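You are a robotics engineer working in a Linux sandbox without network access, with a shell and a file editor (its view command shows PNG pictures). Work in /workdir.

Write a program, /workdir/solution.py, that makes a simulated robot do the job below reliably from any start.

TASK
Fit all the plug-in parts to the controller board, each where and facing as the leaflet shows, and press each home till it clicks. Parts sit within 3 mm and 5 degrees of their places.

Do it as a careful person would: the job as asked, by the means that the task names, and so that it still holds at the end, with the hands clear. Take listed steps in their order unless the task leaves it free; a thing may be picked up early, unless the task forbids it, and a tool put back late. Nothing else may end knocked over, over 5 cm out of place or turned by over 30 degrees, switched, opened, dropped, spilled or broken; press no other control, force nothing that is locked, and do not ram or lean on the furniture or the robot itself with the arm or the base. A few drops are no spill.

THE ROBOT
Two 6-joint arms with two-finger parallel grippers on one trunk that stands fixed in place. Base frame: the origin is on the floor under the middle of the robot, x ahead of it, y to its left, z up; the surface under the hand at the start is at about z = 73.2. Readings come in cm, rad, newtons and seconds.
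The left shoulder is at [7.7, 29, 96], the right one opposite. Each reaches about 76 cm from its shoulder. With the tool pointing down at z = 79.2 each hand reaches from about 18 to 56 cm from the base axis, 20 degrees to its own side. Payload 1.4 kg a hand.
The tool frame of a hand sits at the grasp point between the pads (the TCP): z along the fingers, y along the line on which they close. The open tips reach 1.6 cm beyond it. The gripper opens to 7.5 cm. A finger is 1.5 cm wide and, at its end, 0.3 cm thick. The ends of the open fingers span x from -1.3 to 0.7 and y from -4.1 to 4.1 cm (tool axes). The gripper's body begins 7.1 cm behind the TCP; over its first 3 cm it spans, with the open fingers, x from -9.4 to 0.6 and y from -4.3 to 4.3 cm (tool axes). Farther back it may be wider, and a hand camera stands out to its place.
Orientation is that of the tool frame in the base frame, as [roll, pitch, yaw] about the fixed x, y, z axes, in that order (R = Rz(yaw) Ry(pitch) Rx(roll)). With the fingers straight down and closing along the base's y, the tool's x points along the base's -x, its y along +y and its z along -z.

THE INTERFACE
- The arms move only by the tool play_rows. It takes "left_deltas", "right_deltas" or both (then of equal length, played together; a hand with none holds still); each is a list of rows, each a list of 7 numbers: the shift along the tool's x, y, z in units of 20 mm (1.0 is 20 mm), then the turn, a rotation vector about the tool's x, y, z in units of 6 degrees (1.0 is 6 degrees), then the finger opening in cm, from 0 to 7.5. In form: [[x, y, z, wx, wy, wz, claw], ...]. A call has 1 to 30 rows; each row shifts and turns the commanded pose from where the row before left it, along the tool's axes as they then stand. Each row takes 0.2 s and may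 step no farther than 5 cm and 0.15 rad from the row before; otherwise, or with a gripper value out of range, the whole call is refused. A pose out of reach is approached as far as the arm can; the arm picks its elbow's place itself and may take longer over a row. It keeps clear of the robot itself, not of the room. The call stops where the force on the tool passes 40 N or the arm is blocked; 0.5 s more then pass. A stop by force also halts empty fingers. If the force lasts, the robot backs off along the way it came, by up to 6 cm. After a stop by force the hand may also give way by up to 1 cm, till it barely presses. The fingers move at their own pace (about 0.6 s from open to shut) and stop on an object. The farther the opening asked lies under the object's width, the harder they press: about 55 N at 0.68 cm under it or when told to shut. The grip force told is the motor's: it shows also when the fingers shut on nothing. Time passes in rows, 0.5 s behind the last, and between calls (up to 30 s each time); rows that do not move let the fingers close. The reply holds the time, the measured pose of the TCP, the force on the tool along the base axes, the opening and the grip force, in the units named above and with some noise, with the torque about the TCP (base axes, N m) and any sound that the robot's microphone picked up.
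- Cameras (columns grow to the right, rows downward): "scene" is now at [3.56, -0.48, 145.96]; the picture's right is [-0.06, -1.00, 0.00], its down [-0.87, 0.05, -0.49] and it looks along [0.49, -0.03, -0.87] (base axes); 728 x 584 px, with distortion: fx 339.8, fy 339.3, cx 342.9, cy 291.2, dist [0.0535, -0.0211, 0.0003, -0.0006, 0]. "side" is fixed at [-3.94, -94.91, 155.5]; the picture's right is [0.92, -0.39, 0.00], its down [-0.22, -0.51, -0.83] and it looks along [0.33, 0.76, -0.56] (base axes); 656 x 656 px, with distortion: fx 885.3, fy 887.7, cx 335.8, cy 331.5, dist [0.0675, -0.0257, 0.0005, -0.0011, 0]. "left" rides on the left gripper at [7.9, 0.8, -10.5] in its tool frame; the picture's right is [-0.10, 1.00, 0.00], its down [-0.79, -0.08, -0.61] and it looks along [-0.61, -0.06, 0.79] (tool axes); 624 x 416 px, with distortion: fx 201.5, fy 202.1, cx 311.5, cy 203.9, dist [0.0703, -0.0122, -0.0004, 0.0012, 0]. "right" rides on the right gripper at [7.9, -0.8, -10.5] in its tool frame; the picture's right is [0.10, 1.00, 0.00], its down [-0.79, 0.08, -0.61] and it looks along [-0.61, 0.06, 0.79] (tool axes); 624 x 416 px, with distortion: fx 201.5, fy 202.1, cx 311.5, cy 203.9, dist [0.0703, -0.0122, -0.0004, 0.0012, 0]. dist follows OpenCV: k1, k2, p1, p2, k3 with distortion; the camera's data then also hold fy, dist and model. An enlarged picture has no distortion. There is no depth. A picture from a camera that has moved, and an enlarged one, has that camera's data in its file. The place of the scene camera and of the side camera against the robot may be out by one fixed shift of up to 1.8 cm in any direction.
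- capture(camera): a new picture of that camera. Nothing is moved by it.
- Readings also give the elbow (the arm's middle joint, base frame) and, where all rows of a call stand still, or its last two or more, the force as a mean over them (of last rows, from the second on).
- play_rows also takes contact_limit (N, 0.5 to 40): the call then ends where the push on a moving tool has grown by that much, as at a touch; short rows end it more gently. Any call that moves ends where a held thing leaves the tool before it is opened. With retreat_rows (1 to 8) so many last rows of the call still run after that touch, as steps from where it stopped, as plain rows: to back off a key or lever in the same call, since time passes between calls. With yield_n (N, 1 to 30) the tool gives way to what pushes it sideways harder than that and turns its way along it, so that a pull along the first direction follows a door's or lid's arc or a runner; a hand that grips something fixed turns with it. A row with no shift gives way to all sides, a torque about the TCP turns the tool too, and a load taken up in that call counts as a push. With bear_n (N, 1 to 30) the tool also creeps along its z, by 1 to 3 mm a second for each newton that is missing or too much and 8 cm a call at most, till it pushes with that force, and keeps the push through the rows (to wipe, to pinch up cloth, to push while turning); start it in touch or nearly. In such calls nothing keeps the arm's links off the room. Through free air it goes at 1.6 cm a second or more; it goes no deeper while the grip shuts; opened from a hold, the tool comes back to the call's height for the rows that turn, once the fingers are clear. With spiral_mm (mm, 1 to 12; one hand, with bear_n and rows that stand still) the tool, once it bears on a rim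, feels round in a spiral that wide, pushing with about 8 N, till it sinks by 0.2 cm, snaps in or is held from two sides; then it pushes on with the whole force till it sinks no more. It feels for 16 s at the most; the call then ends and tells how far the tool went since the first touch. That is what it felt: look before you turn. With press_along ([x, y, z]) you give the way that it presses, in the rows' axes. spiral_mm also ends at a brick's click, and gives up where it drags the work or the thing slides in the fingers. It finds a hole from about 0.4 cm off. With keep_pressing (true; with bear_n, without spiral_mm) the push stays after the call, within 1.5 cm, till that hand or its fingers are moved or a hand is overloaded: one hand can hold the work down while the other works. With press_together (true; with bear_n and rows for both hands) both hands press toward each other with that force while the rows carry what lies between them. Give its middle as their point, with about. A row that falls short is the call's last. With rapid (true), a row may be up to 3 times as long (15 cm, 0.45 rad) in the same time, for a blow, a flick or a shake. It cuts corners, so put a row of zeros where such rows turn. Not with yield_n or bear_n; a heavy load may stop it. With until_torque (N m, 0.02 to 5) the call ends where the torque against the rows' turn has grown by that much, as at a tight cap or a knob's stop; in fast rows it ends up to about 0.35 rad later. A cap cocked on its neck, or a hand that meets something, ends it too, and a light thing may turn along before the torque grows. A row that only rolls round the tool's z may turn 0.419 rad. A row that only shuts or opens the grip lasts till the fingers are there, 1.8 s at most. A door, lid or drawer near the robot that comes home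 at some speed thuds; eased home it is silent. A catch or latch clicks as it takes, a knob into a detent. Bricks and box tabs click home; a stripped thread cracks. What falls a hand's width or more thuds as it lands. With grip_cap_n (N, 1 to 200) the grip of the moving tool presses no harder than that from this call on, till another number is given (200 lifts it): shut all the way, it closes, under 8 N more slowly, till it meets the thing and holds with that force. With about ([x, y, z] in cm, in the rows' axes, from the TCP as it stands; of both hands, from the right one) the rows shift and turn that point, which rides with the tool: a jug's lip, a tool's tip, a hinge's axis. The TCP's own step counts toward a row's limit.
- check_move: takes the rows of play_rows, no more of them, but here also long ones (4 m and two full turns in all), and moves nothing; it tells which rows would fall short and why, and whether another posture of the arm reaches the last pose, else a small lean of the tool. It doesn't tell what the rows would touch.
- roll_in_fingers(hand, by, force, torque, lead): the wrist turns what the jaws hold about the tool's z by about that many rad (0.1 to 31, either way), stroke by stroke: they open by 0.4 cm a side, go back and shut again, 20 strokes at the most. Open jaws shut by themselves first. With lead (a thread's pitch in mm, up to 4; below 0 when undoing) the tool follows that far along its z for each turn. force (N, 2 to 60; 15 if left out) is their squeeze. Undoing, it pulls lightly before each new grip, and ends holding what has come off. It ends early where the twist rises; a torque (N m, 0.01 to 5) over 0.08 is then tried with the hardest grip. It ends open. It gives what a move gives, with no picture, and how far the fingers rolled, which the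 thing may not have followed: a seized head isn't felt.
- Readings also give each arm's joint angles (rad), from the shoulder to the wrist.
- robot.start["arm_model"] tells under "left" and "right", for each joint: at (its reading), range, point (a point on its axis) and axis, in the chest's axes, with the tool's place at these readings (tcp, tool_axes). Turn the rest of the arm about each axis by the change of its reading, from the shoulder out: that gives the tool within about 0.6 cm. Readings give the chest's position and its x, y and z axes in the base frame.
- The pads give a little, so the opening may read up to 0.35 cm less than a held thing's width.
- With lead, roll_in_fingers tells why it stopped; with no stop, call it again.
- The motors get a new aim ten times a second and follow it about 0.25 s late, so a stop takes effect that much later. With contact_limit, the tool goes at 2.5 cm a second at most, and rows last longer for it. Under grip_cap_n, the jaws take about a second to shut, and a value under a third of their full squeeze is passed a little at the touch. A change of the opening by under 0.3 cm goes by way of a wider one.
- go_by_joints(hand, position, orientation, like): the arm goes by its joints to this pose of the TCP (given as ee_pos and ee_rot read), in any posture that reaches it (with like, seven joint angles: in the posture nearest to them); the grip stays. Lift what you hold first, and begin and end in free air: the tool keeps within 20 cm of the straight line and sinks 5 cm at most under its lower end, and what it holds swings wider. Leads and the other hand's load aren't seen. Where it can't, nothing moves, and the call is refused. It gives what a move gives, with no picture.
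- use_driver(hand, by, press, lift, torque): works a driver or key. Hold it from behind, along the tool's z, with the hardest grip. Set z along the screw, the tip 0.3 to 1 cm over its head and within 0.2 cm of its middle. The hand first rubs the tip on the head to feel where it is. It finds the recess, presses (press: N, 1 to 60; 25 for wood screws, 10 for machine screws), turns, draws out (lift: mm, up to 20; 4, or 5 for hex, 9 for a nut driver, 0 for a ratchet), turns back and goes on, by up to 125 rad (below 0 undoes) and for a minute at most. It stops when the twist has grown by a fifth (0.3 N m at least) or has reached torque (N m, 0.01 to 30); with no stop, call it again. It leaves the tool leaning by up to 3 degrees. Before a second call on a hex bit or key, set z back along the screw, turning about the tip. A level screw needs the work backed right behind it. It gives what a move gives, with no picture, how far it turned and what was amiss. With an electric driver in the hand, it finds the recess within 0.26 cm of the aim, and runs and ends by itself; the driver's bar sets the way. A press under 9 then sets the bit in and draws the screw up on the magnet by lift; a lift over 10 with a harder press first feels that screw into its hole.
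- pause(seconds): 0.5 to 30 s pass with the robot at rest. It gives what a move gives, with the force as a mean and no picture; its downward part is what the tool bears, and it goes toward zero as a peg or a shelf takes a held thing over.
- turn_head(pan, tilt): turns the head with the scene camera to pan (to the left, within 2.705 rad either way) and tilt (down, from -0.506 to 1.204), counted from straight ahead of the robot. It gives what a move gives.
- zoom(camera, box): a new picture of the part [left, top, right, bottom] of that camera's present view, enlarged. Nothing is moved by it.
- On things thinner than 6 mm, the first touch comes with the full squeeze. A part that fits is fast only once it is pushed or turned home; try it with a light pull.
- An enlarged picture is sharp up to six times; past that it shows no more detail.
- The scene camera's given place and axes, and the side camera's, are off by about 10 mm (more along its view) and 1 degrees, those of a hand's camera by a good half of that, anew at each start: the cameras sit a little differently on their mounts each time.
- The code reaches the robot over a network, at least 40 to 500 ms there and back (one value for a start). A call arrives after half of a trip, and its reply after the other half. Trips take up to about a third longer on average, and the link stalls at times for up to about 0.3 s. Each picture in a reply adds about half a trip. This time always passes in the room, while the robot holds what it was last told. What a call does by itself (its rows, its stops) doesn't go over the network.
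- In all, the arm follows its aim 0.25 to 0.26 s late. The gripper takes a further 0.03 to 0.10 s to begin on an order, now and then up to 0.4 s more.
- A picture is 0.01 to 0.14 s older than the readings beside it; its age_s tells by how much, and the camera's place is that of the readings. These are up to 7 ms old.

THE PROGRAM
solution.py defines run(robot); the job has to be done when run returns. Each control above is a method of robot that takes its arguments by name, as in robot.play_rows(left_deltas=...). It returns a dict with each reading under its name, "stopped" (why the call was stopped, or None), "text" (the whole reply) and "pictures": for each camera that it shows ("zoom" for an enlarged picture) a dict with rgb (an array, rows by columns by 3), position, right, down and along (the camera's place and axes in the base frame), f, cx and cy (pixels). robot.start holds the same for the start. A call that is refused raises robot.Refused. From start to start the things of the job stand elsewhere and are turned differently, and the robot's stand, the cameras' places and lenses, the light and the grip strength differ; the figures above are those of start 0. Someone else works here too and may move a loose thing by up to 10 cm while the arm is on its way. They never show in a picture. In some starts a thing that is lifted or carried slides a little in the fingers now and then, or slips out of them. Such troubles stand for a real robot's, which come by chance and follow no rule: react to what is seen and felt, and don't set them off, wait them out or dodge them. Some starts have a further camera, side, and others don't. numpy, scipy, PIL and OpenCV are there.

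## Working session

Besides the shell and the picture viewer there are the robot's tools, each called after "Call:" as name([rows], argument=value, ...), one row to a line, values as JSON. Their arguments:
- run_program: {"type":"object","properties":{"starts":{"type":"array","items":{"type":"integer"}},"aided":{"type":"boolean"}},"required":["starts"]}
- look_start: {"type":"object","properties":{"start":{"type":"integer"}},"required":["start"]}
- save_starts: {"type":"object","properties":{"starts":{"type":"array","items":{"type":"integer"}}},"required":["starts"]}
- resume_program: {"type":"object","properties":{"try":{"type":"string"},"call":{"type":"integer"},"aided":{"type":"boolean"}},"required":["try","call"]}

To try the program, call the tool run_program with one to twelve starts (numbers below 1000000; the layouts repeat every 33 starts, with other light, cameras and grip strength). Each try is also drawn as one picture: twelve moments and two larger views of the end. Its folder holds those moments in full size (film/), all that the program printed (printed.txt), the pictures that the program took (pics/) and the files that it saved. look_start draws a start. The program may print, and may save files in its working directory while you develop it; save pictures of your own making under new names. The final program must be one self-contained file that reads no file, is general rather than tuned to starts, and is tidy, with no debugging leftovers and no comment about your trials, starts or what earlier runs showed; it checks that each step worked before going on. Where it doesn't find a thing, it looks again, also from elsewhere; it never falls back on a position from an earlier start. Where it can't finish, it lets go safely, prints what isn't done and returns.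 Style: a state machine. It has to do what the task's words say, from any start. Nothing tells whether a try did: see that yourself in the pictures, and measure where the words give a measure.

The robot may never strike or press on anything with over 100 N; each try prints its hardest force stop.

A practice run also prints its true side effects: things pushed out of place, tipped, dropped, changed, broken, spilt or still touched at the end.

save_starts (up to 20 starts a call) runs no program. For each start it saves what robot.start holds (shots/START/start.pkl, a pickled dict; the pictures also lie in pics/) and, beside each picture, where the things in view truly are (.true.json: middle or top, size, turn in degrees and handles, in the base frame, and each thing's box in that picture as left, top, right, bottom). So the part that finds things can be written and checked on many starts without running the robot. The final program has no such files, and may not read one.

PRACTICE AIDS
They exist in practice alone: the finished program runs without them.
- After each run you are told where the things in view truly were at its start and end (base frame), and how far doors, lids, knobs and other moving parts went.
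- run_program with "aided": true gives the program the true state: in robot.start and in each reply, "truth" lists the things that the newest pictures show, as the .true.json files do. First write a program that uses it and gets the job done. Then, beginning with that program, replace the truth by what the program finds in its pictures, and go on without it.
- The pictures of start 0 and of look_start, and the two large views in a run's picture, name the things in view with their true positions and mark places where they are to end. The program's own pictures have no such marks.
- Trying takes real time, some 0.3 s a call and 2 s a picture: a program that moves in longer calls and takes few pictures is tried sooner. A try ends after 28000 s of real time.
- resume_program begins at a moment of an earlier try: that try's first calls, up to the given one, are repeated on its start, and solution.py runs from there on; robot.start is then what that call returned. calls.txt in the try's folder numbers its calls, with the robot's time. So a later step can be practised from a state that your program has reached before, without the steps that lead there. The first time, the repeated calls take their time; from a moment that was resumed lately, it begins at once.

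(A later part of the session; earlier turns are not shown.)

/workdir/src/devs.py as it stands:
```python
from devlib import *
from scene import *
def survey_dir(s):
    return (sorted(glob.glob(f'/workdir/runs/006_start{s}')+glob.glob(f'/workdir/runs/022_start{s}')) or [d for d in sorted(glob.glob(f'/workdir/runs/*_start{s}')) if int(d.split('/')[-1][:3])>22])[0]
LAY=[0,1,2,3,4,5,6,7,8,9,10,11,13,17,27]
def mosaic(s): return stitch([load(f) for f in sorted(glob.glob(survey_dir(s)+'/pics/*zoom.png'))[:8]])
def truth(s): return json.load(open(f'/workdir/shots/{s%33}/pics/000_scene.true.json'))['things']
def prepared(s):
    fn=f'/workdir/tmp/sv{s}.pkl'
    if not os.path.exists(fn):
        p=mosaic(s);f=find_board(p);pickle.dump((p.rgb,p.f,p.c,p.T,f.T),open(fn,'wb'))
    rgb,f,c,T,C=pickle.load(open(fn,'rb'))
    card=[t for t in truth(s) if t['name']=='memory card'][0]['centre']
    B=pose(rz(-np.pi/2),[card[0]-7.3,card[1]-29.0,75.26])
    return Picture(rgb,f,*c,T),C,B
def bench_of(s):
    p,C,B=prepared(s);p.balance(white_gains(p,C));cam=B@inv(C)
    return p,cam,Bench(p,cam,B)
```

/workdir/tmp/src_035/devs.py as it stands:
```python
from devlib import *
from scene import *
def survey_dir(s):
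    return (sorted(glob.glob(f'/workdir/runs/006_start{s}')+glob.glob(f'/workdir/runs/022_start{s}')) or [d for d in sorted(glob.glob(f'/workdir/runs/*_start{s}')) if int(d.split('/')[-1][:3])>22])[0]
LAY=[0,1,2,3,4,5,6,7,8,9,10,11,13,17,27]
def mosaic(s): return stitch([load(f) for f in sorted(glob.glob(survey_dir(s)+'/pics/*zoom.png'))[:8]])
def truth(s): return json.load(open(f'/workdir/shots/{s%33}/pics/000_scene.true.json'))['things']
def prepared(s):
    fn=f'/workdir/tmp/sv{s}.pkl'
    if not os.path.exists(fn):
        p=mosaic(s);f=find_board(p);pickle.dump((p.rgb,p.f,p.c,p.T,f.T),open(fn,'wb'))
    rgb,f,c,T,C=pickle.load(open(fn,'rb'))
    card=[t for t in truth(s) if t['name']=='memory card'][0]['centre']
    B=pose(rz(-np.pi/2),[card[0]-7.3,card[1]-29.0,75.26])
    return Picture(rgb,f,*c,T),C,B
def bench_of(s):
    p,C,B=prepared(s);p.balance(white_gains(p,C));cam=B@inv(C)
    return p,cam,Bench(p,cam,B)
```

```bash
cd /workdir; cat src/plan.py
```

```text
from finder import *

# ---------------------------------------------------------------- grasps

BACK_OFF = 4.5


class Grasps:
    """Ways to hold a part: the tool's pose G in the part's frame, the middle of the pads' contact there,
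    the width held, how poor the hold is, and a family number shared by those that are turned alike."""

    def __init__(self, G, contact, width, cost, family):
        self.G, self.contact, self.width, self.cost, self.family = G, contact, width, cost, family

    def __len__(self):
        return len(self.G)

    def __getitem__(self, index):
        return Grasps(*(a[index] for a in (self.G, self.contact, self.width, self.cost, self.family)))


def placed_points(T, width, points):
    """The x, y and z of gripper points for each of several tool poses and openings."""
    T = T.astype(np.float32)
    spread = T[:, :3, 1:2] * np.asarray(width, np.float32).reshape(-1, 1, 1) / 2
    return (np.concatenate([T[:, :3, :3], spread], 2) @ points.T + T[:, :3, 3:]).transpose(1, 0, 2)


def clash(model, G, width):
    """Whether the gripper would be inside a part, for each of several poses in the part's frame and openings."""
    x, y, z = placed_points(G, width, np.vstack([TIP_POINTS, BODY_POINTS]))
    return np.any([((x > x0) & (x < x1) & (y > y0) & (y < y1) & (z > z0) & (z < z1)).any(1)
                   for (x0, y0, z0), (x1, y1, z1) in zip(model.lo, model.hi) if min(x1 - x0, y1 - y0) > 0.1], axis=0)


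def tip_places(low, high, axis, R):
    """Places of the TCP for gripping a box along an axis with the tool turned by R, more and less deep."""
    lead = max((k for k in range(3) if k != axis), key=lambda k: abs(R[k, 2]))
    side, way = 3 - axis - lead, np.sign(R[lead, 2])
    corner = max(way * (R[lead, 0] * x + R[lead, 2] * TIP) for x in FINGER[0][1:3])
    pad = R[side] @ (-0.2, 0, TIP - 0.3)
    near = (low if way > 0 else high)[lead]
    extent = high[lead] - low[lead]
    depths = np.unique(np.minimum((0.5, 0.72, 1.0, 1.35), extent - 0.08)) if extent > 0.4 else np.array([extent, 0.5, 0.6])
    places = np.zeros((len(depths), 9, 3))
    places[..., axis] = (low[axis] + high[axis]) / 2
    places[..., lead] = near + way * (depths[:, None] - corner)
    places[..., side] = np.linspace(low[side] - 0.3, high[side] + 0.3, 9) - pad
    return places.reshape(-1, 3)


@functools.lru_cache(None)
def grasps_of(kind):
    pad = np.array([(x, 0, z) for z in np.arange(TIP - 0.04, -0.3, -0.08) for x in np.arange(*finger_section(z)[:2], 0.08)])
    found = []
    for spans, axes in kind.grips:
        low, high = np.array(spans[::2]), np.array(spans[1::2])
        for axis, step, flip in itertools.product(axes, range(24), (-1, 1)):
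            across = np.eye(3)[axis]
            R = tool_frame(rot(step * math.pi / 12 * across) @ ((0, 0, -1) if axis < 2 else (0, 1, 0)), flip * across)
            for place in tip_places(low, high, axis, R):
                touching = pad @ R.T + place
                touching = touching[np.all((touching > low) & (touching < high), axis=1)]
                area = len(touching) * 0.08 ** 2
                if area > 0.115:
                    found.append((pose(R, place), touching.mean(0), high[axis] - low[axis], 0.25 / min(area, 1.6),
                                  48 * axis + 2 * step + (flip > 0)))
    grasps = Grasps(*map(np.array, zip(*found)))
    grasps.cost += 0.3 * clash(kind.model, grasps.G @ pose(None, (0, 0, 0.3)), grasps.width + 0.1)
    grasps.cost += 0.5 * clash(kind.model, grasps.G, grasps.width + 2.0)
    return grasps[~clash(kind.model, grasps.G, grasps.width + 0.1)]


def reach_costs(arm, T, caution=0.0):
    """How awkward tool poses are for an arm, the way back from them included; infinite out of its reach.
    caution weighs the risk that a grasp turns out a little unlike its plan."""
    poses = [arm.solve(P) for P in (T, T @ pose(None, (0, 0, -BACK_OFF)))]
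    margin = np.minimum(*(joint_margin(q - arm.errors[OFFSET]) for q in poses))
    room, spare = np.minimum(*map(arm.body_room, poses)), np.minimum(*map(slack, poses))
    costs = 0.05 / np.maximum(margin, 0.02) + 35 * np.maximum(0.08 - margin, 0) + 0.8 * np.maximum(4 - room, 0)
    costs += caution * (50 * np.maximum(0.07 - np.minimum(margin, spare), 0) + 1.5 * np.maximum(2.2 - room, 0))
    return np.where((margin > 0.012) & (spare > 0.002) & (room > 0.8), costs, np.inf)


def slants(T):
    """How far from upright a hand's camera looks at the fingertips, for each tool pose."""
    return np.arccos(np.clip(T[:, 2, :3] @ unit(CAMERA_PLACE - (0, 0, TIP)), -1, 1))


def clearance(relief, T, width, points, margin):
    """How high the lowest of some gripper points is above what lies within a margin of it, for each tool pose."""
    x, y, z = placed_points(T, width, points)
    return (z - relief.heights_at(x, y, margin)).min(1)


def opening_for(relief, model, T, G, width):
    """The widest opening that there is room for, around a part at the pose T with the tool at G in its frame."""
    for spare, margin in ((2.0, 0.8), (1.3, 0.5), (1.0, 0.3), (0.75, 0.3)):
        behind = clash(model, G[None], width + spare + 0.8)[0] and not clash(model, G[None], width + 0.6)[0]
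        if clearance(relief, (T @ G)[None], width + spare, TIP_POINTS, margin)[0] > -0.1 and not behind:
            return min(width + spare, 7.5)
    return width + 0.5


# ---------------------------------------------------------------- passing a part from hand to hand

GIVER_SPARE, TAKER_SPARE = 0.6, 0.9
MEETING_TURNS = Rotation.random(4000, random_state=0).as_matrix()


def gripper_gaps(giver, taker, points):
    """For each pair of grasps: the gap between the giver's gripper and some points of the taker's."""
    T = (np.linalg.inv(giver.G)[:, None] @ taker.G).reshape(-1, 4, 4)
    held = np.repeat(giver.width, len(taker)).astype(np.float32)[:, None]
    swept = points.copy()
    swept[:, 1] += np.where(np.abs(points[:, 1]) > 0, points[:, 3] * TAKER_SPARE / 2, 0)
    x, y, z = placed_points(T, np.tile(taker.width, len(giver)), swept)
    beside = np.abs(y) - held / 2
    beside -= np.clip(beside, 0, GIVER_SPARE / 2)
    gaps = [hull.gap(x, beside, z) for hull in FINGER_HULLS[1][:1 if points is TIP_POINTS else 3]]
    if points is not TIP_POINTS:
        gaps += [hull.gap(x, y, z) for hull in BODY_HULLS]
    return np.min([gap.min(1) for gap in gaps], axis=0).reshape(len(giver), len(taker))


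def share_in_sight(model, watcher, holder):
    """How much of a part the camera of one grasp sees past the gripper of another."""
    V = inv(shifted(pose(tool_frame((-0.5, 0, 0.87), (0, 1, 0))), CAMERA_PLACE + (0, 0, -2))) @ inv(watcher.G[0])
    P = apply(V, (model.outline + model.centre) / 2)
    hulls = gripper_hulls(V @ holder.G[0], holder.width[0])
    return np.mean(np.min([hull.depths(place, P / P[:, 2:]) for hull, place in hulls], axis=0) > P[:, 2] - 1.5)


# ---------------------------------------------------------------- what to do next with a part

class Plan:
    """An arm, its grasp, and what it does with the part then: "fit", "put" or "pass" it, with the part at the pose T."""

    def __init__(self, cost=np.inf, arm=None, grasp=None, action=None, T=None, taker=None, taken=None):
        self.cost, self.arm, self.grasp, self.action, self.T = cost, arm, grasp, action, T
        self.taker, self.taken = taker, taken


def cheapest(plans):
    return min(plans, key=lambda plan: plan.cost, default=Plan())


class Planner:
    """Finds the easiest way of bringing a part to one of its seats, or just out of the way if it isn't due."""

    PUTTING, PASSING = 2.0, 3.0

    def __init__(self, arms, bench, part, others, seats, due):
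        self.arms, self.bench, self.part, self.seats, self.due = arms, bench, part, seats, due
        self.relief = bench.relief.with_things(others)
        self.seat_relief = self.relief if due else bench.relief
        self.grasps = grasps_of(part.kind)
        self.fitting = {arm: self.fit_costs(arm, self.grasps).min(0) for arm in arms}
        self.stages, self.rests, self.meetings = {}, {}, {}

    def costs(self, arm, grasps, T, relief=None, caution=0.0):
        """How awkward each grasp is for an arm with the part at the pose T; infinite where it can't be had."""
        relief = relief or self.relief
        tools, costs = T @ grasps.G, np.full(len(grasps), np.inf)
        k = np.flatnonzero((tools[:, 2, 2] < -0.55) & (np.abs(tools[:, 2, 1]) < 0.66))
        costs[k] = grasps.cost[k] + reach_costs(arm, tools[k], caution)
        k = k[np.isfinite(costs[k])]
        k = k[clearance(relief, tools[k], grasps.width[k], BODY_POINTS, 0.8) > 0.4]
        tools, (x, y, z) = tools[k], placed_points(tools[k], grasps.width[k], TIP_POINTS)
        gaps = [(z - relief.heights_at(x, y, margin)).min(1) for margin in (0.1, 0.3, 0.6)]
        found = costs[k] + 0.8 * np.arccos(-np.maximum(tools[:, 2, 2], -1)) ** 2 + 1.2 * (slants(tools) - 0.82) ** 2
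        found += np.where(gaps[0] > -0.03, 0, np.where(gaps[0] > -0.25, 4, np.inf)) + 1.2 * (gaps[1] < -0.03) + 0.3 * (gaps[2] < -0.03)
        found += 0.1 * np.linalg.norm((grasps.contact[k] - self.part.model.centre) @ T[:2, :3].T, axis=1)
        for hand, family in self.part.failed_grasps:
            found += (1.0 if hand is arm else 0.4) * (1.5 * (grasps.family[k] == family) + (grasps.family[k] // 48 == family // 48))
        costs[:] = np.inf
        costs[k] = found
        return costs

    def fit_costs(self, arm, grasps):
        """The costs of pressing the part into each of its seats."""
        feet, contact = self.part.kind.feet[:, :2], grasps.contact[:, :2]
        off_centre = np.linalg.norm(contact - feet.mean(0), axis=1)
        overhang = np.linalg.norm(contact - np.clip(contact, feet.min(0), feet.max(0)), axis=1)
        edge_on = (np.abs(grasps.G[:, 1, 1]) > 0.7) * (not self.part.kind.stands)
        extra = 0.4 * off_centre + 0.6 * np.maximum(off_centre - 1, 0) + 8 * overhang + 0.3 * edge_on
        extra += np.arccos(np.clip(-grasps.G[:, 2, 2], -1, 1)) ** 2 + 50 * np.maximum(slants(grasps.G) - 0.9, 0) ** 2
        extra += 6.0 * (grasps.width < 0.3) + 4 * np.maximum(grasps.cost - 0.6, 0)
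        return np.array([self.costs(arm, grasps, shifted(seat, (0, 0, -0.25)), self.seat_relief, grasps is self.grasps) + extra
                         for seat in self.seats])

    def free_places(self, R):
        """Poses in which the part, tilted by R and turned about the upright, lies free on the table."""
        model, bench = self.part.model, self.bench
        free = cv2.distanceTransform((self.relief.heights < bench.table + 0.05).astype(np.uint8), cv2.DIST_L2, 3)
        free = Relief(free * Relief.CELL)
        front = max(bench.board.T[0, 3] - 19.5, 16.5)
        middles = apply(bench.board.T, np.pad(grid((-30, -16), (31, 16), 2.0).reshape(-1, 2), ((0, 0), (0, 1))))
        middles[:, 2] = bench.table - ((model.corners - model.centre) @ R[2]).min()
        body = np.vstack([(model.outline - model.centre) * (share, 1, 1) for share in (0, 0.33, 0.67, 1)])
        places = []
        for yaw in np.arange(8) * math.pi / 4:
            turn = rz(yaw) @ R
            spots = middles[:, None] + body @ turn.T
            room = np.minimum(free.at(spots), spots[..., 0] - front).min(1)
            for arm in self.arms:
                away = np.linalg.norm(middles[:, :2] - (31, 4 * SIDE[arm.hand]), axis=1)
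                costs = np.where(room > 1.0, 3.0 / np.clip(room, 1, 5) - 0.2 + 0.03 * away, np.inf)
                costs += 0.2 * (middles[:, 1] * SIDE[arm.hand] < 0)
                for _ in range(2):
                    k = costs.argmin()
                    if np.isfinite(costs[k]):
                        places.append((costs[k], pose(turn, middles[k] - turn @ model.centre)))
                    costs = np.where(np.linalg.norm(middles - middles[k], axis=1) < 9, np.inf, costs)
        return places

    def stages_for(self, rest):
        """Free places for one way of resting, each with its grasps' costs and the cost of going on from there."""
        if rest not in self.stages:
            places = self.free_places(self.part.kind.rests[rest])
            costs = {arm: np.array([self.costs(arm, self.grasps, T) for _, T in places]).reshape(-1, len(self.grasps))
                     for arm in self.arms}
            onward = np.full(len(places), 12.0)
            for arm in self.arms if places else ():
                onward = np.minimum(onward, (costs[arm] + self.fitting[arm]).min(1))
            for arm in self.arms if places and rest else ():
                onward = np.minimum(onward, costs[arm].min(1) + self.PASSING + self.PUTTING + 5)
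                plan = self.passing(arm, self.grasps, costs[arm].min(0), self.fitting[arm.partner], onward.min() + 1)
                if plan.arm:
                    before = np.array([self.costs(arm, plan.grasp, T)[0] for _, T in places])
                    onward = np.minimum(onward, plan.cost + before - before.min())
            self.stages[rest] = [(T, {arm: costs[arm][k] for arm in self.arms}, self.PUTTING + cost + onward[k])
                                 for k, (cost, T) in enumerate(places)]
        return self.stages[rest]

    def usable_rests(self, T):
        """The ways of resting to consider for a part that lay or lies at the pose T."""
        kind = self.part.kind
        nearest = int(np.argmax([rest[2] @ T[2, :3] for rest in kind.rests]))
        flattest = 1 + int(np.argmin([np.ptp(kind.model.corners @ rest[2]) for rest in kind.rests[1:]]))
        return {0, nearest} if kind.stands else {nearest or flattest, flattest}

    def put_costs(self, arm, grasps, rests):
        """For each grasp the least cost of putting the part down and going on, and the pose in which it does so."""
        stages = [stage for rest in rests for stage in self.stages_for(rest)]
        if not stages:
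            return np.full(len(grasps), np.inf), [None] * len(grasps)
        costs = np.array([(known[arm] if grasps is self.grasps else self.costs(arm, grasps, shifted(T, (0, 0, 0.25)))) + onward
                          for T, known, onward in stages])
        return costs.min(0), [stages[k][0] for k in costs.argmin(0)]

    def meeting(self, giver, given, taker, taken):
        """The cost of the best pose of the part for passing it between two grasps, and that pose."""
        key = giver.hand, given.family[0], taken.family[0]
        if key not in self.meetings:
            model, found = self.part.model, [(np.inf, None)]
            nearest = max(31, self.bench.board.T[0, 3] - 12), 0, 0
            for middle in np.add(nearest, ((0, 0, 13), (6, 0, 13), (1, 0, 19), (8, 0, 19), (5, 0, 25))):
                T = np.tile(np.eye(4), (len(MEETING_TURNS), 1, 1))
                T[:, :3, :3] = MEETING_TURNS
                T[:, :3, 3] = middle - MEETING_TURNS @ model.centre + (0, 0, self.bench.table)
                A, B = T @ given.G[0], T @ taken.G[0]
                k = np.flatnonzero(((A - B)[:, 1] @ (*-WRIST_TO_TCP, 1)) * SIDE[giver.hand] > 13)
                costs = reach_costs(giver, A[k]) + reach_costs(taker, B[k]) + 0.08 * (middle[2] - 13)
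                for i in np.argsort(costs)[:20]:
                    P = apply(T[k[i]], model.outline)
                    room = clearance(self.relief, np.array([A[k[i]], B[k[i]]]), 5.0, BODY_POINTS, 2.0).min()
                    if min(room, (P[:, 2] - self.relief.at(P, 2.0)).min()) > 2.5:
                        found.append((costs[i], T[k[i]]))
                        break
            self.meetings[key] = min(found, key=lambda f: f[0])
        return self.meetings[key]

    def passing(self, giver, grasps, before, after, limit):
        """The best plan under a limit that passes the part on, given the costs before and after for each grasp."""
        def families(grasps, costs):
            groups = [np.flatnonzero((grasps.family == f) & np.isfinite(costs)) for f in np.unique(grasps.family[np.isfinite(costs)])]
            return [(costs[k].min(), grasps[k], costs[k]) for k in groups]

        pairs = [(a[0] + b[0] + self.PASSING, a[1:], b[1:]) for a in families(grasps, before) for b in families(self.grasps, after)
                 if a[1].G[0, :3, 2] @ b[1].G[0, :3, 2] < 0.6]
        best, taker = Plan(limit), giver.partner
        for least, (given, cost_given), (taken, cost_taken) in sorted(pairs, key=lambda p: p[0])[:400]:
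            if least + 0.4 > best.cost:
                break
            if gripper_gaps(given[:1], taken[:1], BODY_POINTS)[0, 0] < -0.8:
                continue
            gaps = gripper_gaps(given, taken, TIP_POINTS)
            costs = np.where(gaps > 0.03, 30 * np.maximum(0.35 - gaps, 0) + 3 * np.maximum(0.7 - gaps, 0), np.inf) + cost_given[:, None] + cost_taken
            i, j = np.unravel_index(costs.argmin(), costs.shape)
            a, b, cost = given[[i]], taken[[j]], costs[i, j] + self.PASSING
            room = gripper_gaps(a, b, BODY_POINTS)[0, 0]
            cost += 0.8 * max(2.5 - room, 0) + 2.5 * self.part.passes.count((a.family[0], b.family[0]))
            cost += 3.0 * (self.part.kind.thin and min(a.width[0], b.width[0]) > 1)
            if cost + 0.3 > best.cost or room < 0.8:
                continue
            awkward, T = self.meeting(giver, a, taker, b)
            cost += awkward + 3.0 * (1 - share_in_sight(self.part.model, b, a))
            if cost < best.cost:
                best = Plan(cost, giver, a, "pass", T, taker, b)
        return best if best.arm else Plan()

    def plan(self, starts, lay):
        """The best plan. starts holds arms, grasps and the costs of getting them; lay is how the part last lay."""
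        plans = []
        for arm, grasps, before in starts if self.due else ():
            costs = self.fit_costs(arm, grasps) + before
            seat, k = np.unravel_index(costs.argmin(), costs.shape)
            plans.append(Plan(costs[seat, k], arm, grasps[[k]], "fit", self.seats[seat]))
        least = min(before.min() for _, _, before in starts) + min(costs.min() for costs in self.fitting.values())
        if cheapest(plans).cost < least + 3.0:
            return cheapest(plans)
        rests = self.usable_rests(lay)
        for arm, grasps, before in starts:
            costs, places = self.put_costs(arm, grasps, rests)
            k = np.argmin(costs + before)
            plans.append(Plan(costs[k] + before[k], arm, grasps[[k]], "put", places[k]))
        for arm, grasps, before in starts:
            after = self.put_costs(arm.partner, self.grasps, rests)[0]
            after = np.minimum(after, self.fitting[arm.partner]) if self.due else after
            plans.append(self.passing(arm, grasps, before, after, cheapest(plans).cost))
        return cheapest(plans)

    def pick_up(self, bias=None):
        """The best plan from where the part lies; bias(arm, grasps) gives further costs."""
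        T = self.part.T
        return self.plan([(arm, self.grasps, self.costs(arm, self.grasps, T) + (bias(arm, self.grasps) if bias else 0))
                          for arm in self.arms], T)

    def snatch(self):
        """The best plan that grips the part across whichever way there is room, to set it down in the open."""
        T, model = self.part.T, self.part.model
        points, found = apply(T, model.points(*model.edge_points(0.35)[:2])), []
        low, high = points[:, 2].min(), points[:, 2].max()
        leans, rolls = (-0.45, -0.22, 0, 0.25, 0.5, 0.68, 0.82), (0, -0.25, 0.25, -0.45, 0.45)
        for yaw, lean, roll in itertools.product(np.arange(24) * math.pi / 12, leans, rolls):
            R = rz(yaw) @ rx(roll) @ ry(math.pi - lean)
            for aside in (-0.6, -0.3, 0.0, 0.3, 0.6):
                tip = self.part.middle + aside * rz(yaw)[:, 0]
                across = points[np.abs((points - tip) @ rz(yaw)[:, 0]) < 1.6] @ R[:, 1]
                width = np.ptp(across)
                drop = (width + 1) / 2 * abs(math.sin(roll))
                tip[2] = max(low + 0.08 + drop, high - 1.3 - drop) + 0.54 * abs(math.sin(lean))
                tip += R[:, 1] * ((across.max() + across.min()) / 2 - tip @ R[:, 1])
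                if width < 6.5 and (roll == 0 or tip[2] + drop < high - 0.3):
                    found.append((inv(T) @ pose(R, tip - R @ (-0.09, 0, TIP)), model.centre, width,
                                  1.5 * abs(aside) + width + abs(lean) + 5 * abs(roll), 144 + round(12 * yaw / math.pi)))
        plans, grasps = [], Grasps(*map(np.array, zip(*found)))
        for arm in self.arms:
            costs = self.costs(arm, grasps, T)
            grasp = grasps[[costs.argmin()]]
            plans += [Plan(costs.min() + cost + self.costs(arm, grasp, place)[0], arm, grasp, "drop", place)
                      for cost, place in self.free_places(T[:3, :3])]
        return cheapest(plans)

    def set_down(self, arm, grasp):
        """The best plan that sets a held part down, however it then lies."""
        plans = []
        for lean in (0.0, 0.4):
            for cost, place in self.free_places(ry(math.pi - lean) @ grasp.G[0, :3, :3].T):
                tool = place @ grasp.G
                place = shifted(place, (0, 0, max(0.1 - clearance(self.relief, tool, grasp.width, TIP_POINTS, 0.1)[0], 0)))
                plans.append(Plan(cost + self.costs(arm, grasp, place)[0], arm, grasp, "drop", place))
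        return cheapest(plans)

    def carry_on(self, arm, grasp, lay):
        """The best plan for the part in an arm's grasp."""
        return self.plan([(arm, grasp, np.zeros(1))], lay)


# ---------------------------------------------------------------- the way out for a part that is stuck in the board

class WayOut:
    """The easiest ways between the sockets to the board's edge, in the board's frame."""

    CELL, LOW, HIGH = 0.2, np.array([-14.0, -11.0]), np.array([14.0, 11.0])
    MOVES = [(i, j) for i in (-1, 0, 1) for j in (-1, 0, 1) if i or j]

    def __init__(self, relief, board, size):
        spots = grid(self.LOW, self.HIGH, self.CELL).transpose(1, 0, 2)
        heights = relief.at(apply(board, np.pad(spots, ((0, 0), (0, 0), (0, 1)))), 0.1) - board[2, 3]
        room = cv2.distanceTransform((heights < 0.2).astype(np.uint8), cv2.DIST_L2, 5) * self.CELL
        below = np.linalg.norm(spots[:, :, None] - STANDOFFS, axis=3).min(2)
        toll = 1 + 25 * np.maximum(1.35 - room, 0) ** 2 + 25 * np.maximum(1.8 - below, 0) ** 2
        self.costs = np.where((np.abs(spots) - BOARD.hi[0, :2]).max(2) > size + 0.6, 0.0, 1e6)
        for _ in range(150):
            for move in self.MOVES:
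                self.costs = np.minimum(self.costs, np.roll(self.costs, move, (0, 1)) + toll * math.hypot(*move))

    def heading(self, point):
        """The way to go from a point."""
        start = cell = np.clip(((point[:2] - self.LOW) / self.CELL).round().astype(int), 6, np.array(self.costs.shape) - 7)
        for _ in range(5):
            if self.costs[tuple(cell)] > 0:
                cell = cell + min(self.MOVES, key=lambda move: self.costs[tuple(cell + move)])
        return unit(np.append(cell - start + 0.01 * point[:2] / (9, 6), 0))
```

```bash
cd /workdir; cat src/moves.py
```

```text
from plan import *

# ---------------------------------------------------------------- moves and looks that the job's states share

PARK = np.array([-0.8, -0.1, 1.75, 1.25, 0.0, 0.0])
TRAVEL_HEIGHT = 9.0
UP = np.array([0.0, 0.0, 1.0])
ALL_POINTS = np.vstack([TIP_POINTS[::4], BODY_POINTS])


class Trouble(Exception):
    """A step has not worked; the job lets go and looks afresh."""


def back(T, distance):
    return T @ pose(None, (0, 0, -distance))


def alike(tools, tool):
    """Which of some tool poses a hand reaches from another one by a small move."""
    return ((tools[:, :3, :3] * tool[:3, :3]).sum((1, 2)) > 2.6) & (np.linalg.norm(tools[:, :3, 3] - tool[:3, 3], axis=1) < 4.5)


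def within_limits(arm, q):
    return np.clip(q, JOINT_LOW + arm.errors[OFFSET] + 0.03, JOINT_HIGH + arm.errors[OFFSET] - 0.03)


def room_along(arm, relief, path, load):
    """The least room that a gripper and its load (points in tool axes) have along a way through joint angles."""
    angles = np.vstack([np.linspace(a, b, int(np.abs(b - a).max() / 0.05) + 2) for a, b in zip(path, path[1:])])
    tools, points = forward(arm.hand, angles), np.vstack([ALL_POINTS, np.pad(load, ((0, 0), (0, 1)))]).astype(np.float32)
    x, y, z = placed_points(inv(arm.partner.tool) @ tools, arm.claw, points)
    beside = np.abs(y) - arm.partner.width / 2
    gaps = [hull.gap(x, y, z) for hull in BODY_HULLS] + [hull.gap(x, beside, z) for hull in FINGER_HULLS[1]]
    return min(clearance(relief, tools, arm.claw, points, 1.0).min(), np.min(gaps), arm.body_room(angles).min())


def way_to(arm, relief, table, goal, load):
    """Joint angles on a way to a tool pose, over the things on the table and round the other gripper."""
    def above(T, height):
        rise = max(table + height - T[2, 3], 0)
        return within_limits(arm, arm.solve(shifted(T, UP * rise), 0.45 if rise else LEAST_BEND))

    start, end, ways = arm.joints, within_limits(arm, arm.solve(goal)), []
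    for cost, height in enumerate((0, TRAVEL_HEIGHT, TRAVEL_HEIGHT + 4, TRAVEL_HEIGHT + 9)):
        a, b = above(arm.tool, height), above(goal, height)
        ways.append((cost, [a, b]))
        for extra, detour in enumerate(((0, -0.25, 0.1), (-0.25, -0.25, 0.2), (-0.5, -0.5, 0.3))):
            ways.append((cost + extra + 1.5, [a, (a + b) / 2 + (*detour, 0, 0, 0), b]))
    enough = min(2.5, *(room_along(arm, relief, [q, q], load) - 0.2 for q in (start, end)))
    best = -np.inf, None
    for _, way in sorted(ways, key=lambda w: w[0]):
        path = [start] + [q for q in way if min(np.abs(q - start).max(), np.abs(q - end).max()) > 0.02] + [end]
        room = room_along(arm, relief, path, load) - enough
        if np.abs(end - start).max() > 0.3:
            first, last = (a + (b - a) * min(1, 0.12 / np.abs(b - a).max()) for a, b in ((start, path[1]), (end, path[-2])))
            room = min(room, room_along(arm, relief, [first, *path[1:-1], last], load) - min(enough + 1.0, 2.5))
        best = max(best, (room, path), key=lambda found: found[0])
        if room >= 0:
            break
    return best[1][1:]


def travel(arm, relief, table, goal, load=np.zeros((0, 3)), **options):
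    """Go to a tool pose in free air; go on if the robot ends the move early for want of reach."""
    for _ in range(3):
        path = way_to(arm, relief, table, goal, load)
        arm.move(path, **options)
        if arm.reply["stopped"]:
            return
        if arm.strained and options.get("rest", 1):
            arm.jump(arm.stance.read + arm.lag.mean(0))
        elif np.abs(arm.joints - path[-1]).max() < 0.12:
            return


def views_of(arm, relief, point, distance):
    """Tool poses from which a hand's camera has a point before it: the easiest one, then with joints as unlike as may be."""
    views = []
    for yaw, lean, side in itertools.product(np.radians(np.arange(-150, 151, 30)), (-0.35, 0, 0.35), (-0.35, 0, 0.35)):
        R = rz(yaw) @ ry(math.pi - lean) @ rx(side)
        T = pose(R, point - R @ apply(arm.mount, (0, 0, distance)) + R[:, 0] * 4)
        q = arm.solve(T)
        room = min(clearance(relief, T[None], 7.5, ALL_POINTS, 4.0)[0], arm.body_room(q))
        if joint_margin(q) > 0.15 and room > 0.18 * distance:
            views.append((T, q))
    chosen = []
    while views and len(chosen) < 7:
        merits = [min((np.linalg.norm((q - p) * (1, 1, 1, 1, 1, 0.5)) for _, p in chosen), default=joint_margin(q) - 0.2 * abs(q[5]))
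                  for _, q in views]
        chosen.append(views.pop(int(np.argmax(merits))))
    return [T for T, _ in chosen]


def at_height(camera, T, point, height, share=1.0):
    """The pose T moved along the camera's line of sight so that its point comes (a share of the way) to a height."""
    place = apply(T, point)
    sight = unit(place - camera[:3, 3])
    return shifted(T, share * sight * (place[2] - height) / max(-sight[2], 0.5))


def zoom_for(model, distance):
    return float(np.clip(0.8 * distance / (model.radius + 2.0), 2.0, 4.5))


def locate(arm, part, bench, others):
    """A part's pose as a hand's camera sees it near its expected place; None if it isn't there."""
    distance = np.linalg.norm(part.middle - arm.camera()[:3, 3])
    picture = arm.look(part.middle, zoom_for(part.model, distance))
    camera, model, known = arm.camera(), part.model, bench.things + others
    V = inv(camera)
    start = camera @ best_shift(model, picture, V @ part.T, 1.2 * picture.f / distance)
    middle = apply(start, model.centre)
    search = Search(part.kind, picture, camera, picture.project(apply(V, middle)), bench, known)
    found = [search.polish(T, False) for T in (start, turned(start, math.pi * start[:3, 2], middle))]
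    found[0].score += 0.04
    if max(s.score for s in found) < 1.25 - 0.3 * part.kind.drab or max(s.edges for s in found) < 0.72:
        sweep = Sweep(picture, camera, bench, others, distance)
        for pixel in [picture.project(apply(V, part.middle))] + list(sweep.pixels(part.kind, False))[:2]:
            search = Search(part.kind, picture, camera, pixel, bench, known)
            found.append(search.polish(search.best()[0].T, False))
            found[-1].score -= 0.06 + 0.03 * np.linalg.norm(apply(found[-1].T, model.centre) - part.middle)
    best = max(found, key=lambda s: s.score)
    part.score = best.score
    return best.T if best.score > 0.75 else None


def colour_lead(picture, model, C, other):
    """By how much area (cm2) a picture's colours agree better with a model at the pose C than at another one."""
    corners = picture.project(np.vstack([apply(C, model.outline), apply(other, model.outline)]))
    uv = grid(corners.min(0), corners.max(0), 0.05 * picture.f / C[2, 3])
    rays, rgb = picture.rays(uv).reshape(-1, 3), picture.sample(uv).reshape(-1, 3)
    depths, boxes, _ = np.stack([model.cast(C, rays), model.cast(other, rays)], 1)
    materials = model.material[boxes.astype(int)]
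    k = np.flatnonzero((boxes >= 0).all(0) & (materials[0] != materials[1]) & picture.inside(uv).ravel())
    k = k[~picture.hidden(rays[k] * depths.max(0)[k, None])]
    return 0.05 ** 2 * (likeness(colour_misfit(rgb[k], materials[:, k])).sum(1) @ (1, -1))


def turned_round(kind, picture, C):
    """A part's fit when turned half round its upright, if the picture speaks for that rather than for the pose C."""
    def fitted(T):
        return fit(kind.model, [(picture, np.eye(4))], T, (5, 3, 2, 2), (T, information(0.03, 0.2)))

    if kind.reversible:
        return None
    kept = fitted(C)
    pivots = {spans[0] + spans[1] for spans, _ in kind.grips}
    other = max((fitted(kept.T @ pose(rz(math.pi), (x, 0, 0))) for x in pivots), key=lambda got: got.support)
    lead = ((kept.support - 0.35) * kept.count - (other.support - 0.35) * other.count) / max(kept.count, other.count, 1)
    if not kind.drab:
        lead += 0.25 * np.clip(colour_lead(picture, kind.model, kept.T, other.T), -1, 1)
    return other if lead < -0.08 and other.support > 0.4 else None


class Hold:
    """A part in an arm's fingers, with its pose C as fitted in that hand's camera.

    A picture tells the part's distance poorly. belief weighs the errors that it may have, by how the part touched down."""

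    ERRORS = np.linspace(-0.8, 0.8, 81)
    UNTOUCHED = 1 / (1 + ((ERRORS + 0.05) / 0.2) ** 2) ** 1.5
    # Turns (tool axes) and shifts along the line of sight: between pads that stay as they are, and in a new grip.
    SLIPS = [((0, angle, 0), 0) for angle in (0, -0.1, 0.1, -0.22, 0.22, -0.4, 0.4, -0.6, 0.6)]
    NEW_GRIPS = (SLIPS[:1] + [((0, 0, 0), farther) for farther in (0.4, -0.4, 0.8)] + SLIPS[1:] +
                 [(angle * np.eye(3)[k], 0) for angle in (-0.08, 0.08, -0.18, 0.18) for k in (2, 0)])

    def __init__(self, arm, part, grasp, T):
        """T is where the part was as the fingers closed; they square it up and bring it to their middle."""
        self.arm, self.part, self.grasp, self.lay = arm, part, grasp, part.T
        P = inv(arm.tool) @ T
        contact = apply(P, grasp.contact[0])
        across = P[:3, :3] @ grasp.G[0, :3, 1]
        P = shifted(turned(P, np.cross(across, (0, 1, 0)), contact), (0, -contact[1], 0))
        self.C = self.anchor = inv(arm.camera_on_tool()) @ P
        self.width, self.support, self.belief, self.centred, self.strokes = arm.width, None, self.UNTOUCHED, None, 0

    @property
    def sight_line(self):
        return unit(apply(self.C, self.part.model.centre))

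    @property
    def error(self):
        return self.ERRORS[self.belief.argmax()]

    @property
    def in_camera(self):
        return shifted(self.C, self.sight_line * self.error)

    @property
    def T(self):
        return self.arm.camera() @ self.in_camera

    @property
    def G(self):
        """The tool's pose in the part's frame."""
        return inv(self.arm.camera_on_tool() @ self.in_camera)

    @property
    def present_grasp(self):
        """The grasp as it has turned out; it counts as poorer if the part has turned in the fingers."""
        G, meant, known = self.G, self.grasp, grasps_of(self.part.kind)
        nearest = np.argmax((known.G[:, :3, :3] * G[:3, :3]).sum((1, 2)))
        cost = meant.cost + 2 * max(angle_between(G, meant.G[0]) - 0.2, 0)
        return Grasps(G[None], meant.contact, meant.width, cost, known.family[[nearest]])

    @property
    def load(self):
        return apply(inv(self.G), self.part.model.outline)

    def touches(self, rim):
        """Take in that the pins stand on a socket's rim, in its mouth or beside it. Gives the chance of the mouth."""
        kind, V = self.part.kind, inv(rim) @ self.arm.camera()
        misses = apply(V @ self.C, kind.feet) - kind.feet + self.ERRORS[:, None, None] * (V[:3, :3] @ self.sight_line)
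        sunk, aside = -misses[..., 2].min(1), np.abs(misses[..., :2]).max((1, 2))
        self.centred = 1 / (1 + (aside / 0.115) ** 6)
        on_rim = 1 / (1 + (sunk / 0.07) ** 2) ** 1.5
        entered = np.maximum(1 / (1 + ((sunk - kind.give) / 0.12) ** 4), 0.5 * (sunk > -0.04) * (sunk < kind.give))
        self.weigh(self.centred * entered + (1 - self.centred) * (on_rim + 0.1 * (sunk > 0) * (aside > 0.25)))
        return self.centred @ self.belief / self.belief.sum()

    def weigh(self, likelihood):
        belief = self.belief * (likelihood + 0.02)
        self.belief = 0.97 * belief / belief.max() + 0.03 * self.UNTOUCHED

    def firmness(self, turn, shift):
        """The information that the pads give: they let the part turn and slide only in their own plane."""
        R, wobble = np.kron(np.eye(2), self.arm.camera_on_tool()[:3, :3]), 0.015 + 0.004 * self.part.model.radius
        return R.T @ information((wobble, turn, wobble), (shift, 0.08, shift)) @ R

    def see(self, picture):
        """Follow the part in a picture of its hand's camera. False if it isn't in the fingers."""
        def lead(got):
            gain = (got.support * got.count - stay.support * stay.count) / max(got.count, stay.count, 1)
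            angle = angle_between(got.T, stay.T)
            return min(gain, got.support - stay.support) - (0.04 + 0.25 * angle if new_grip else 0.12 + 0.15 * angle)

        model, new_grip = self.part.model, self.support is None or abs(self.arm.width - self.width) > 0.04
        best = stay = fit(model, [(picture, np.eye(4))], self.C, (7, 4, 3, 2, 2), (self.anchor, self.firmness(0.03, 0.15)))
        if self.support is None or stay.support < 0.85 * self.support:
            for got in self.slipped(picture, self.NEW_GRIPS if new_grip else self.SLIPS):
                if lead(got) > max(lead(best), 0):
                    best, self.anchor, self.belief = got, got.T, self.UNTOUCHED
                if best.support > 0.8:
                    break
            if self.support is None:
                self.anchor = best.T
            other = turned_round(self.part.kind, picture, best.T)
            if other is not None:
                F, grasp = inv(other.T) @ best.T, self.grasp
                self.grasp = Grasps(F @ grasp.G, apply(F, grasp.contact), grasp.width, grasp.cost, grasp.family)
                best, self.anchor, self.belief, self.lay = other, other.T, self.UNTOUCHED, self.lay @ inv(F)
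            self.support = best.support
        self.C = best.T
        picture.blockers.append((model, self.C))
        held, self.width = self.arm.holds(self.width), self.arm.width
        return held and best.support > 0.33

    def slipped(self, picture, slips):
        """The part's fits to a picture from some ways in which it may have slipped."""
        model, views, tool = self.part.model, [(picture, np.eye(4))], inv(self.arm.camera_on_tool())[:3, :3]
        contact, wide = apply(self.C, self.grasp.contact[0]), np.clip(0.008 * model.radius * picture.f, 7, 22)
        for turn, farther in slips:
            start = shifted(turned(self.C, tool @ turn, contact), farther * self.sight_line)
            if model.radius < 4:
                start = best_shift(model, picture, start, 0.05 * picture.f)
                start = shifted(start, -tool[:, 1] * (tool[:, 1] @ (apply(start, self.grasp.contact[0]) - contact)) * 0.5)
            yield fit(model, views, start, (wide, 0.6 * wide, 0.4 * wide, 3, 2, 2), (start, self.firmness(0.08, 0.25)))


def passed_in(picture, C, hold, reach):
    """The fitted pose of a part that the other hand holds, within reach of the pose C in this picture."""
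    model, fingers = hold.part.model, picture.blockers
    picture.blockers = fingers + gripper_hulls(C @ hold.G, hold.arm.width)
    C = best_shift(model, picture, C, reach * picture.f / 17)
    picture.blockers = fingers + gripper_hulls(C @ hold.G, hold.arm.width)
    return fit(model, [(picture, np.eye(4))], C, (7, 4, 3, 2, 2), (C, information(0.02, 0.25)))


def board_in(model, picture, C, place, reach):
    """The board's fitted pose in a hand's picture. It is turned as in C, with its point place likely within reach of there."""
    fits = []
    for radius in np.array([reach, 1.5]) * picture.f / apply(C, place)[2]:
        start = shifted(C, apply(best_shift(model, picture, C, radius), place) - apply(C, place))
        fits.append(fit(model, [(picture, np.eye(4))], start, (6, 4, 2.5, 2), (start, information(0.005, 0.25))))
        if fits[-1].support > 0.5:
            break
    return max(fits, key=lambda got: got.support)


def land(arm, carried, rim, span):
    """Bring a pose that rides on the tool over the pose rim with the wrist, then lower it with the shoulder alone
    and press lightly. A turn about the upright counts by span. Gives the joint angles at the touch."""
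    def outlook():
        T = arm.tool @ carried
        J, axes = point_jacobian(arm.hand, arm.joints, T[:3, 3]), arm_chain(arm.hand, arm.joints)[2]
        J = np.vstack([J, span * axes[:, 2]])
        off = np.append(T[:3, 3] - rim[:3, 3], span * rotvec(T @ inv(rim))[2])
        fall = J[:, 1] / J[2, 1]
        return (off - fall * off[2])[[0, 1, 3]], (J - np.outer(fall, J[2]))[[0, 1, 3]], off[2] / J[2, 1], J[2, 1]

    def wanted():
        miss, slide = outlook()[:2]
        change = np.zeros(6)
        change[3:] = np.linalg.solve(slide[:, 3:], -miss)
        return np.where(np.abs(change) * np.linalg.norm(slide, axis=0) > 0.045, change, 0)

    arm.creep(wanted, 6)
    height, rate = outlook()[2:]
    q = arm.joints - height * np.eye(6)[1]
    aims = np.tile(arm.stance.read + np.clip(arm.aim - arm.stance.read, *(0.6 * arm.lag)), (4, 1))
    aims[:, 1] = arm.motor_angles(q)[1] + arm.lead(q, np.ones(6))[1] + np.linspace(height, -0.5 / rate, 5)[1:]
    arm.play(aims)
    arm.push(q, (arm.tool @ carried)[:3, 3], -7 * UP)
    return q
```

```bash
cd /workdir/tmp; cat h6.py; echo ------; cat p1.py; (time python h6.py 035_start42) 2>&1 | tail -30
```

```text
import sys,time;sys.path.insert(0,'/workdir/tmp');sys.path.insert(0,'/workdir')
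from h4 import *
for r in sys.argv[1:]:
    for name in KINDS:
        t=time.time()
        try: pl,q=setup(r,36,name)
        except IndexError: continue
        print(r[-2:],name,ps(pl.pick_up()),'%.1fs'%(time.time()-t))
------
import sys,time;sys.path.insert(0,'/workdir/src')
from devs import *
from plan import *
class A(Arm):
    def __init__(s,h): s.hand=h;s.errors=np.zeros(24)
    def solve(s,T): return inverse(s.hand,T,LEAST_BEND)
arms=[A('left'),A('right')]
def gs(g):
    f=int(g.family[0]);ph=(f%48//2)*15;ph-=360*(ph>180)
    return '%s%+d%s tip%s c%.2f'%('xyz?'[f//48],ph,'-+'[f%2],apply(g.G[0],[-.09,0,1.6]).round(1).tolist(),g.cost[0])
def ps(p):
    if not np.isfinite(p.cost): return 'NONE'
    return '%.1f %s %s %s'%(p.cost,p.arm.hand[0],gs(p.grasp),p.action)+(' > '+gs(p.taken)+' gap %.2f %.1f'%tuple(gripper_gaps(p.grasp,p.taken,P)[0,0] for P in (TIP_POINTS,BODY_POINTS)) if p.action=='pass' else '')+(' %s z%.1f'%(p.T[:2,3].round(),p.T[2,2]) if p.action!='fit' else '')
if __name__=='__main__':
  t0=time.time();print([len(grasps_of(k)) for k in KINDS.values()],len(TIP_POINTS),len(BODY_POINTS),time.time()-t0)
  for s in map(int,sys.argv[1:]):
    p,cam,b=bench_of(s);parts=[Part(KINDS[k]) for _,k,_ in STEPS]
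    for q,T in zip(parts,pickle.load(open(f'/workdir/tmp/found{s}.pkl','rb'))): q.T=T
    def seats(i): 
        S=b.board.T@pose(None,STEPS[i][2]);return [S]+[S@pose(rz(np.pi))]*parts[i].kind.reversible
    def go(i,due):
        q=parts[i]
        for n in range(4):
            t0=time.time();pl=Planner(arms,b,q,[o for o in parts if o is not q],seats(i),due);P=pl.pick_up();o=ps(P)
            while P.action=='pass' and len(o)<300: P=pl.carry_on(P.taker,P.taken,q.T);o+=' | '+ps(P)[:6]+str(P.action)
            print(s,STEPS[i][0],'' if due else 'aside','%.1fs'%(time.time()-t0),o)
            if not np.isfinite(P.cost): q.T=seats(i)[0] if due else q.T;return
            q.T=P.T
            if P.action=='fit' or not due: return
    for i,q in enumerate(parts):
        c=apply(inv(b.board.T)@q.T,q.model.corners)
        if ((np.abs(c[:,0])<9.3)&(np.abs(c[:,1])<6.4)).any(): go(i,False)
    for i in range(13): go(i,True)
arms[0].partner,arms[1].partner=arms[::-1]
42 blue driver 6.1 l y-75- tip[0.1, 0.0, 0.3] c0.64 pass > y+30+ tip[-0.3, 0.0, 1.9] c0.38 gap 0.70 4.0 [48.  0.] z0.4 2.6s
42 purple driver 1.2 r x+15- tip[0.1, -0.0, 1.7] c0.34 fit 0.6s
42 processor 4.0 r y+30+ tip[-0.4, 0.0, 1.6] c0.49 fit 0.3s
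42 relay 4.8 r y-30+ tip[0.3, 0.0, 2.3] c0.16 put [38.  5.] z1.0 0.8s
42 card 21.7 l x+15- tip[0.0, -0.3, 2.0] c1.00 pass > x-90- tip[0.0, -0.1, 0.8] c0.87 gap 0.68 3.6 [41. -1.] z0.8 0.8s
42 green plug 1.2 r x+15- tip[0.0, -0.0, 1.5] c0.34 fit 0.3s
42 orange plug 1.0 r x+15- tip[0.0, 0.2, 1.2] c0.24 fit 0.3s
42 grey plug 0.9 r x+15- tip[0.0, -0.0, 1.2] c0.22 fit 0.3s
42 red fuse 10.8 r x+90- tip[0.0, 0.2, 1.2] c0.51 put [38.  3.] z0.0 1.3s
42 green fuse 6.8 l x+90+ tip[0.0, 0.2, 0.7] c1.09 pass > y+15- tip[0.0, 0.0, 1.6] c0.57 gap 0.36 3.8 [41.  1.] z0.7 1.4s
42 bridge 9.9 r x-30+ tip[-2.6, -0.1, 3.5] c1.10 fit 1.6s

real	0m10.863s
user	0m10.754s
sys	0m0.292s
```

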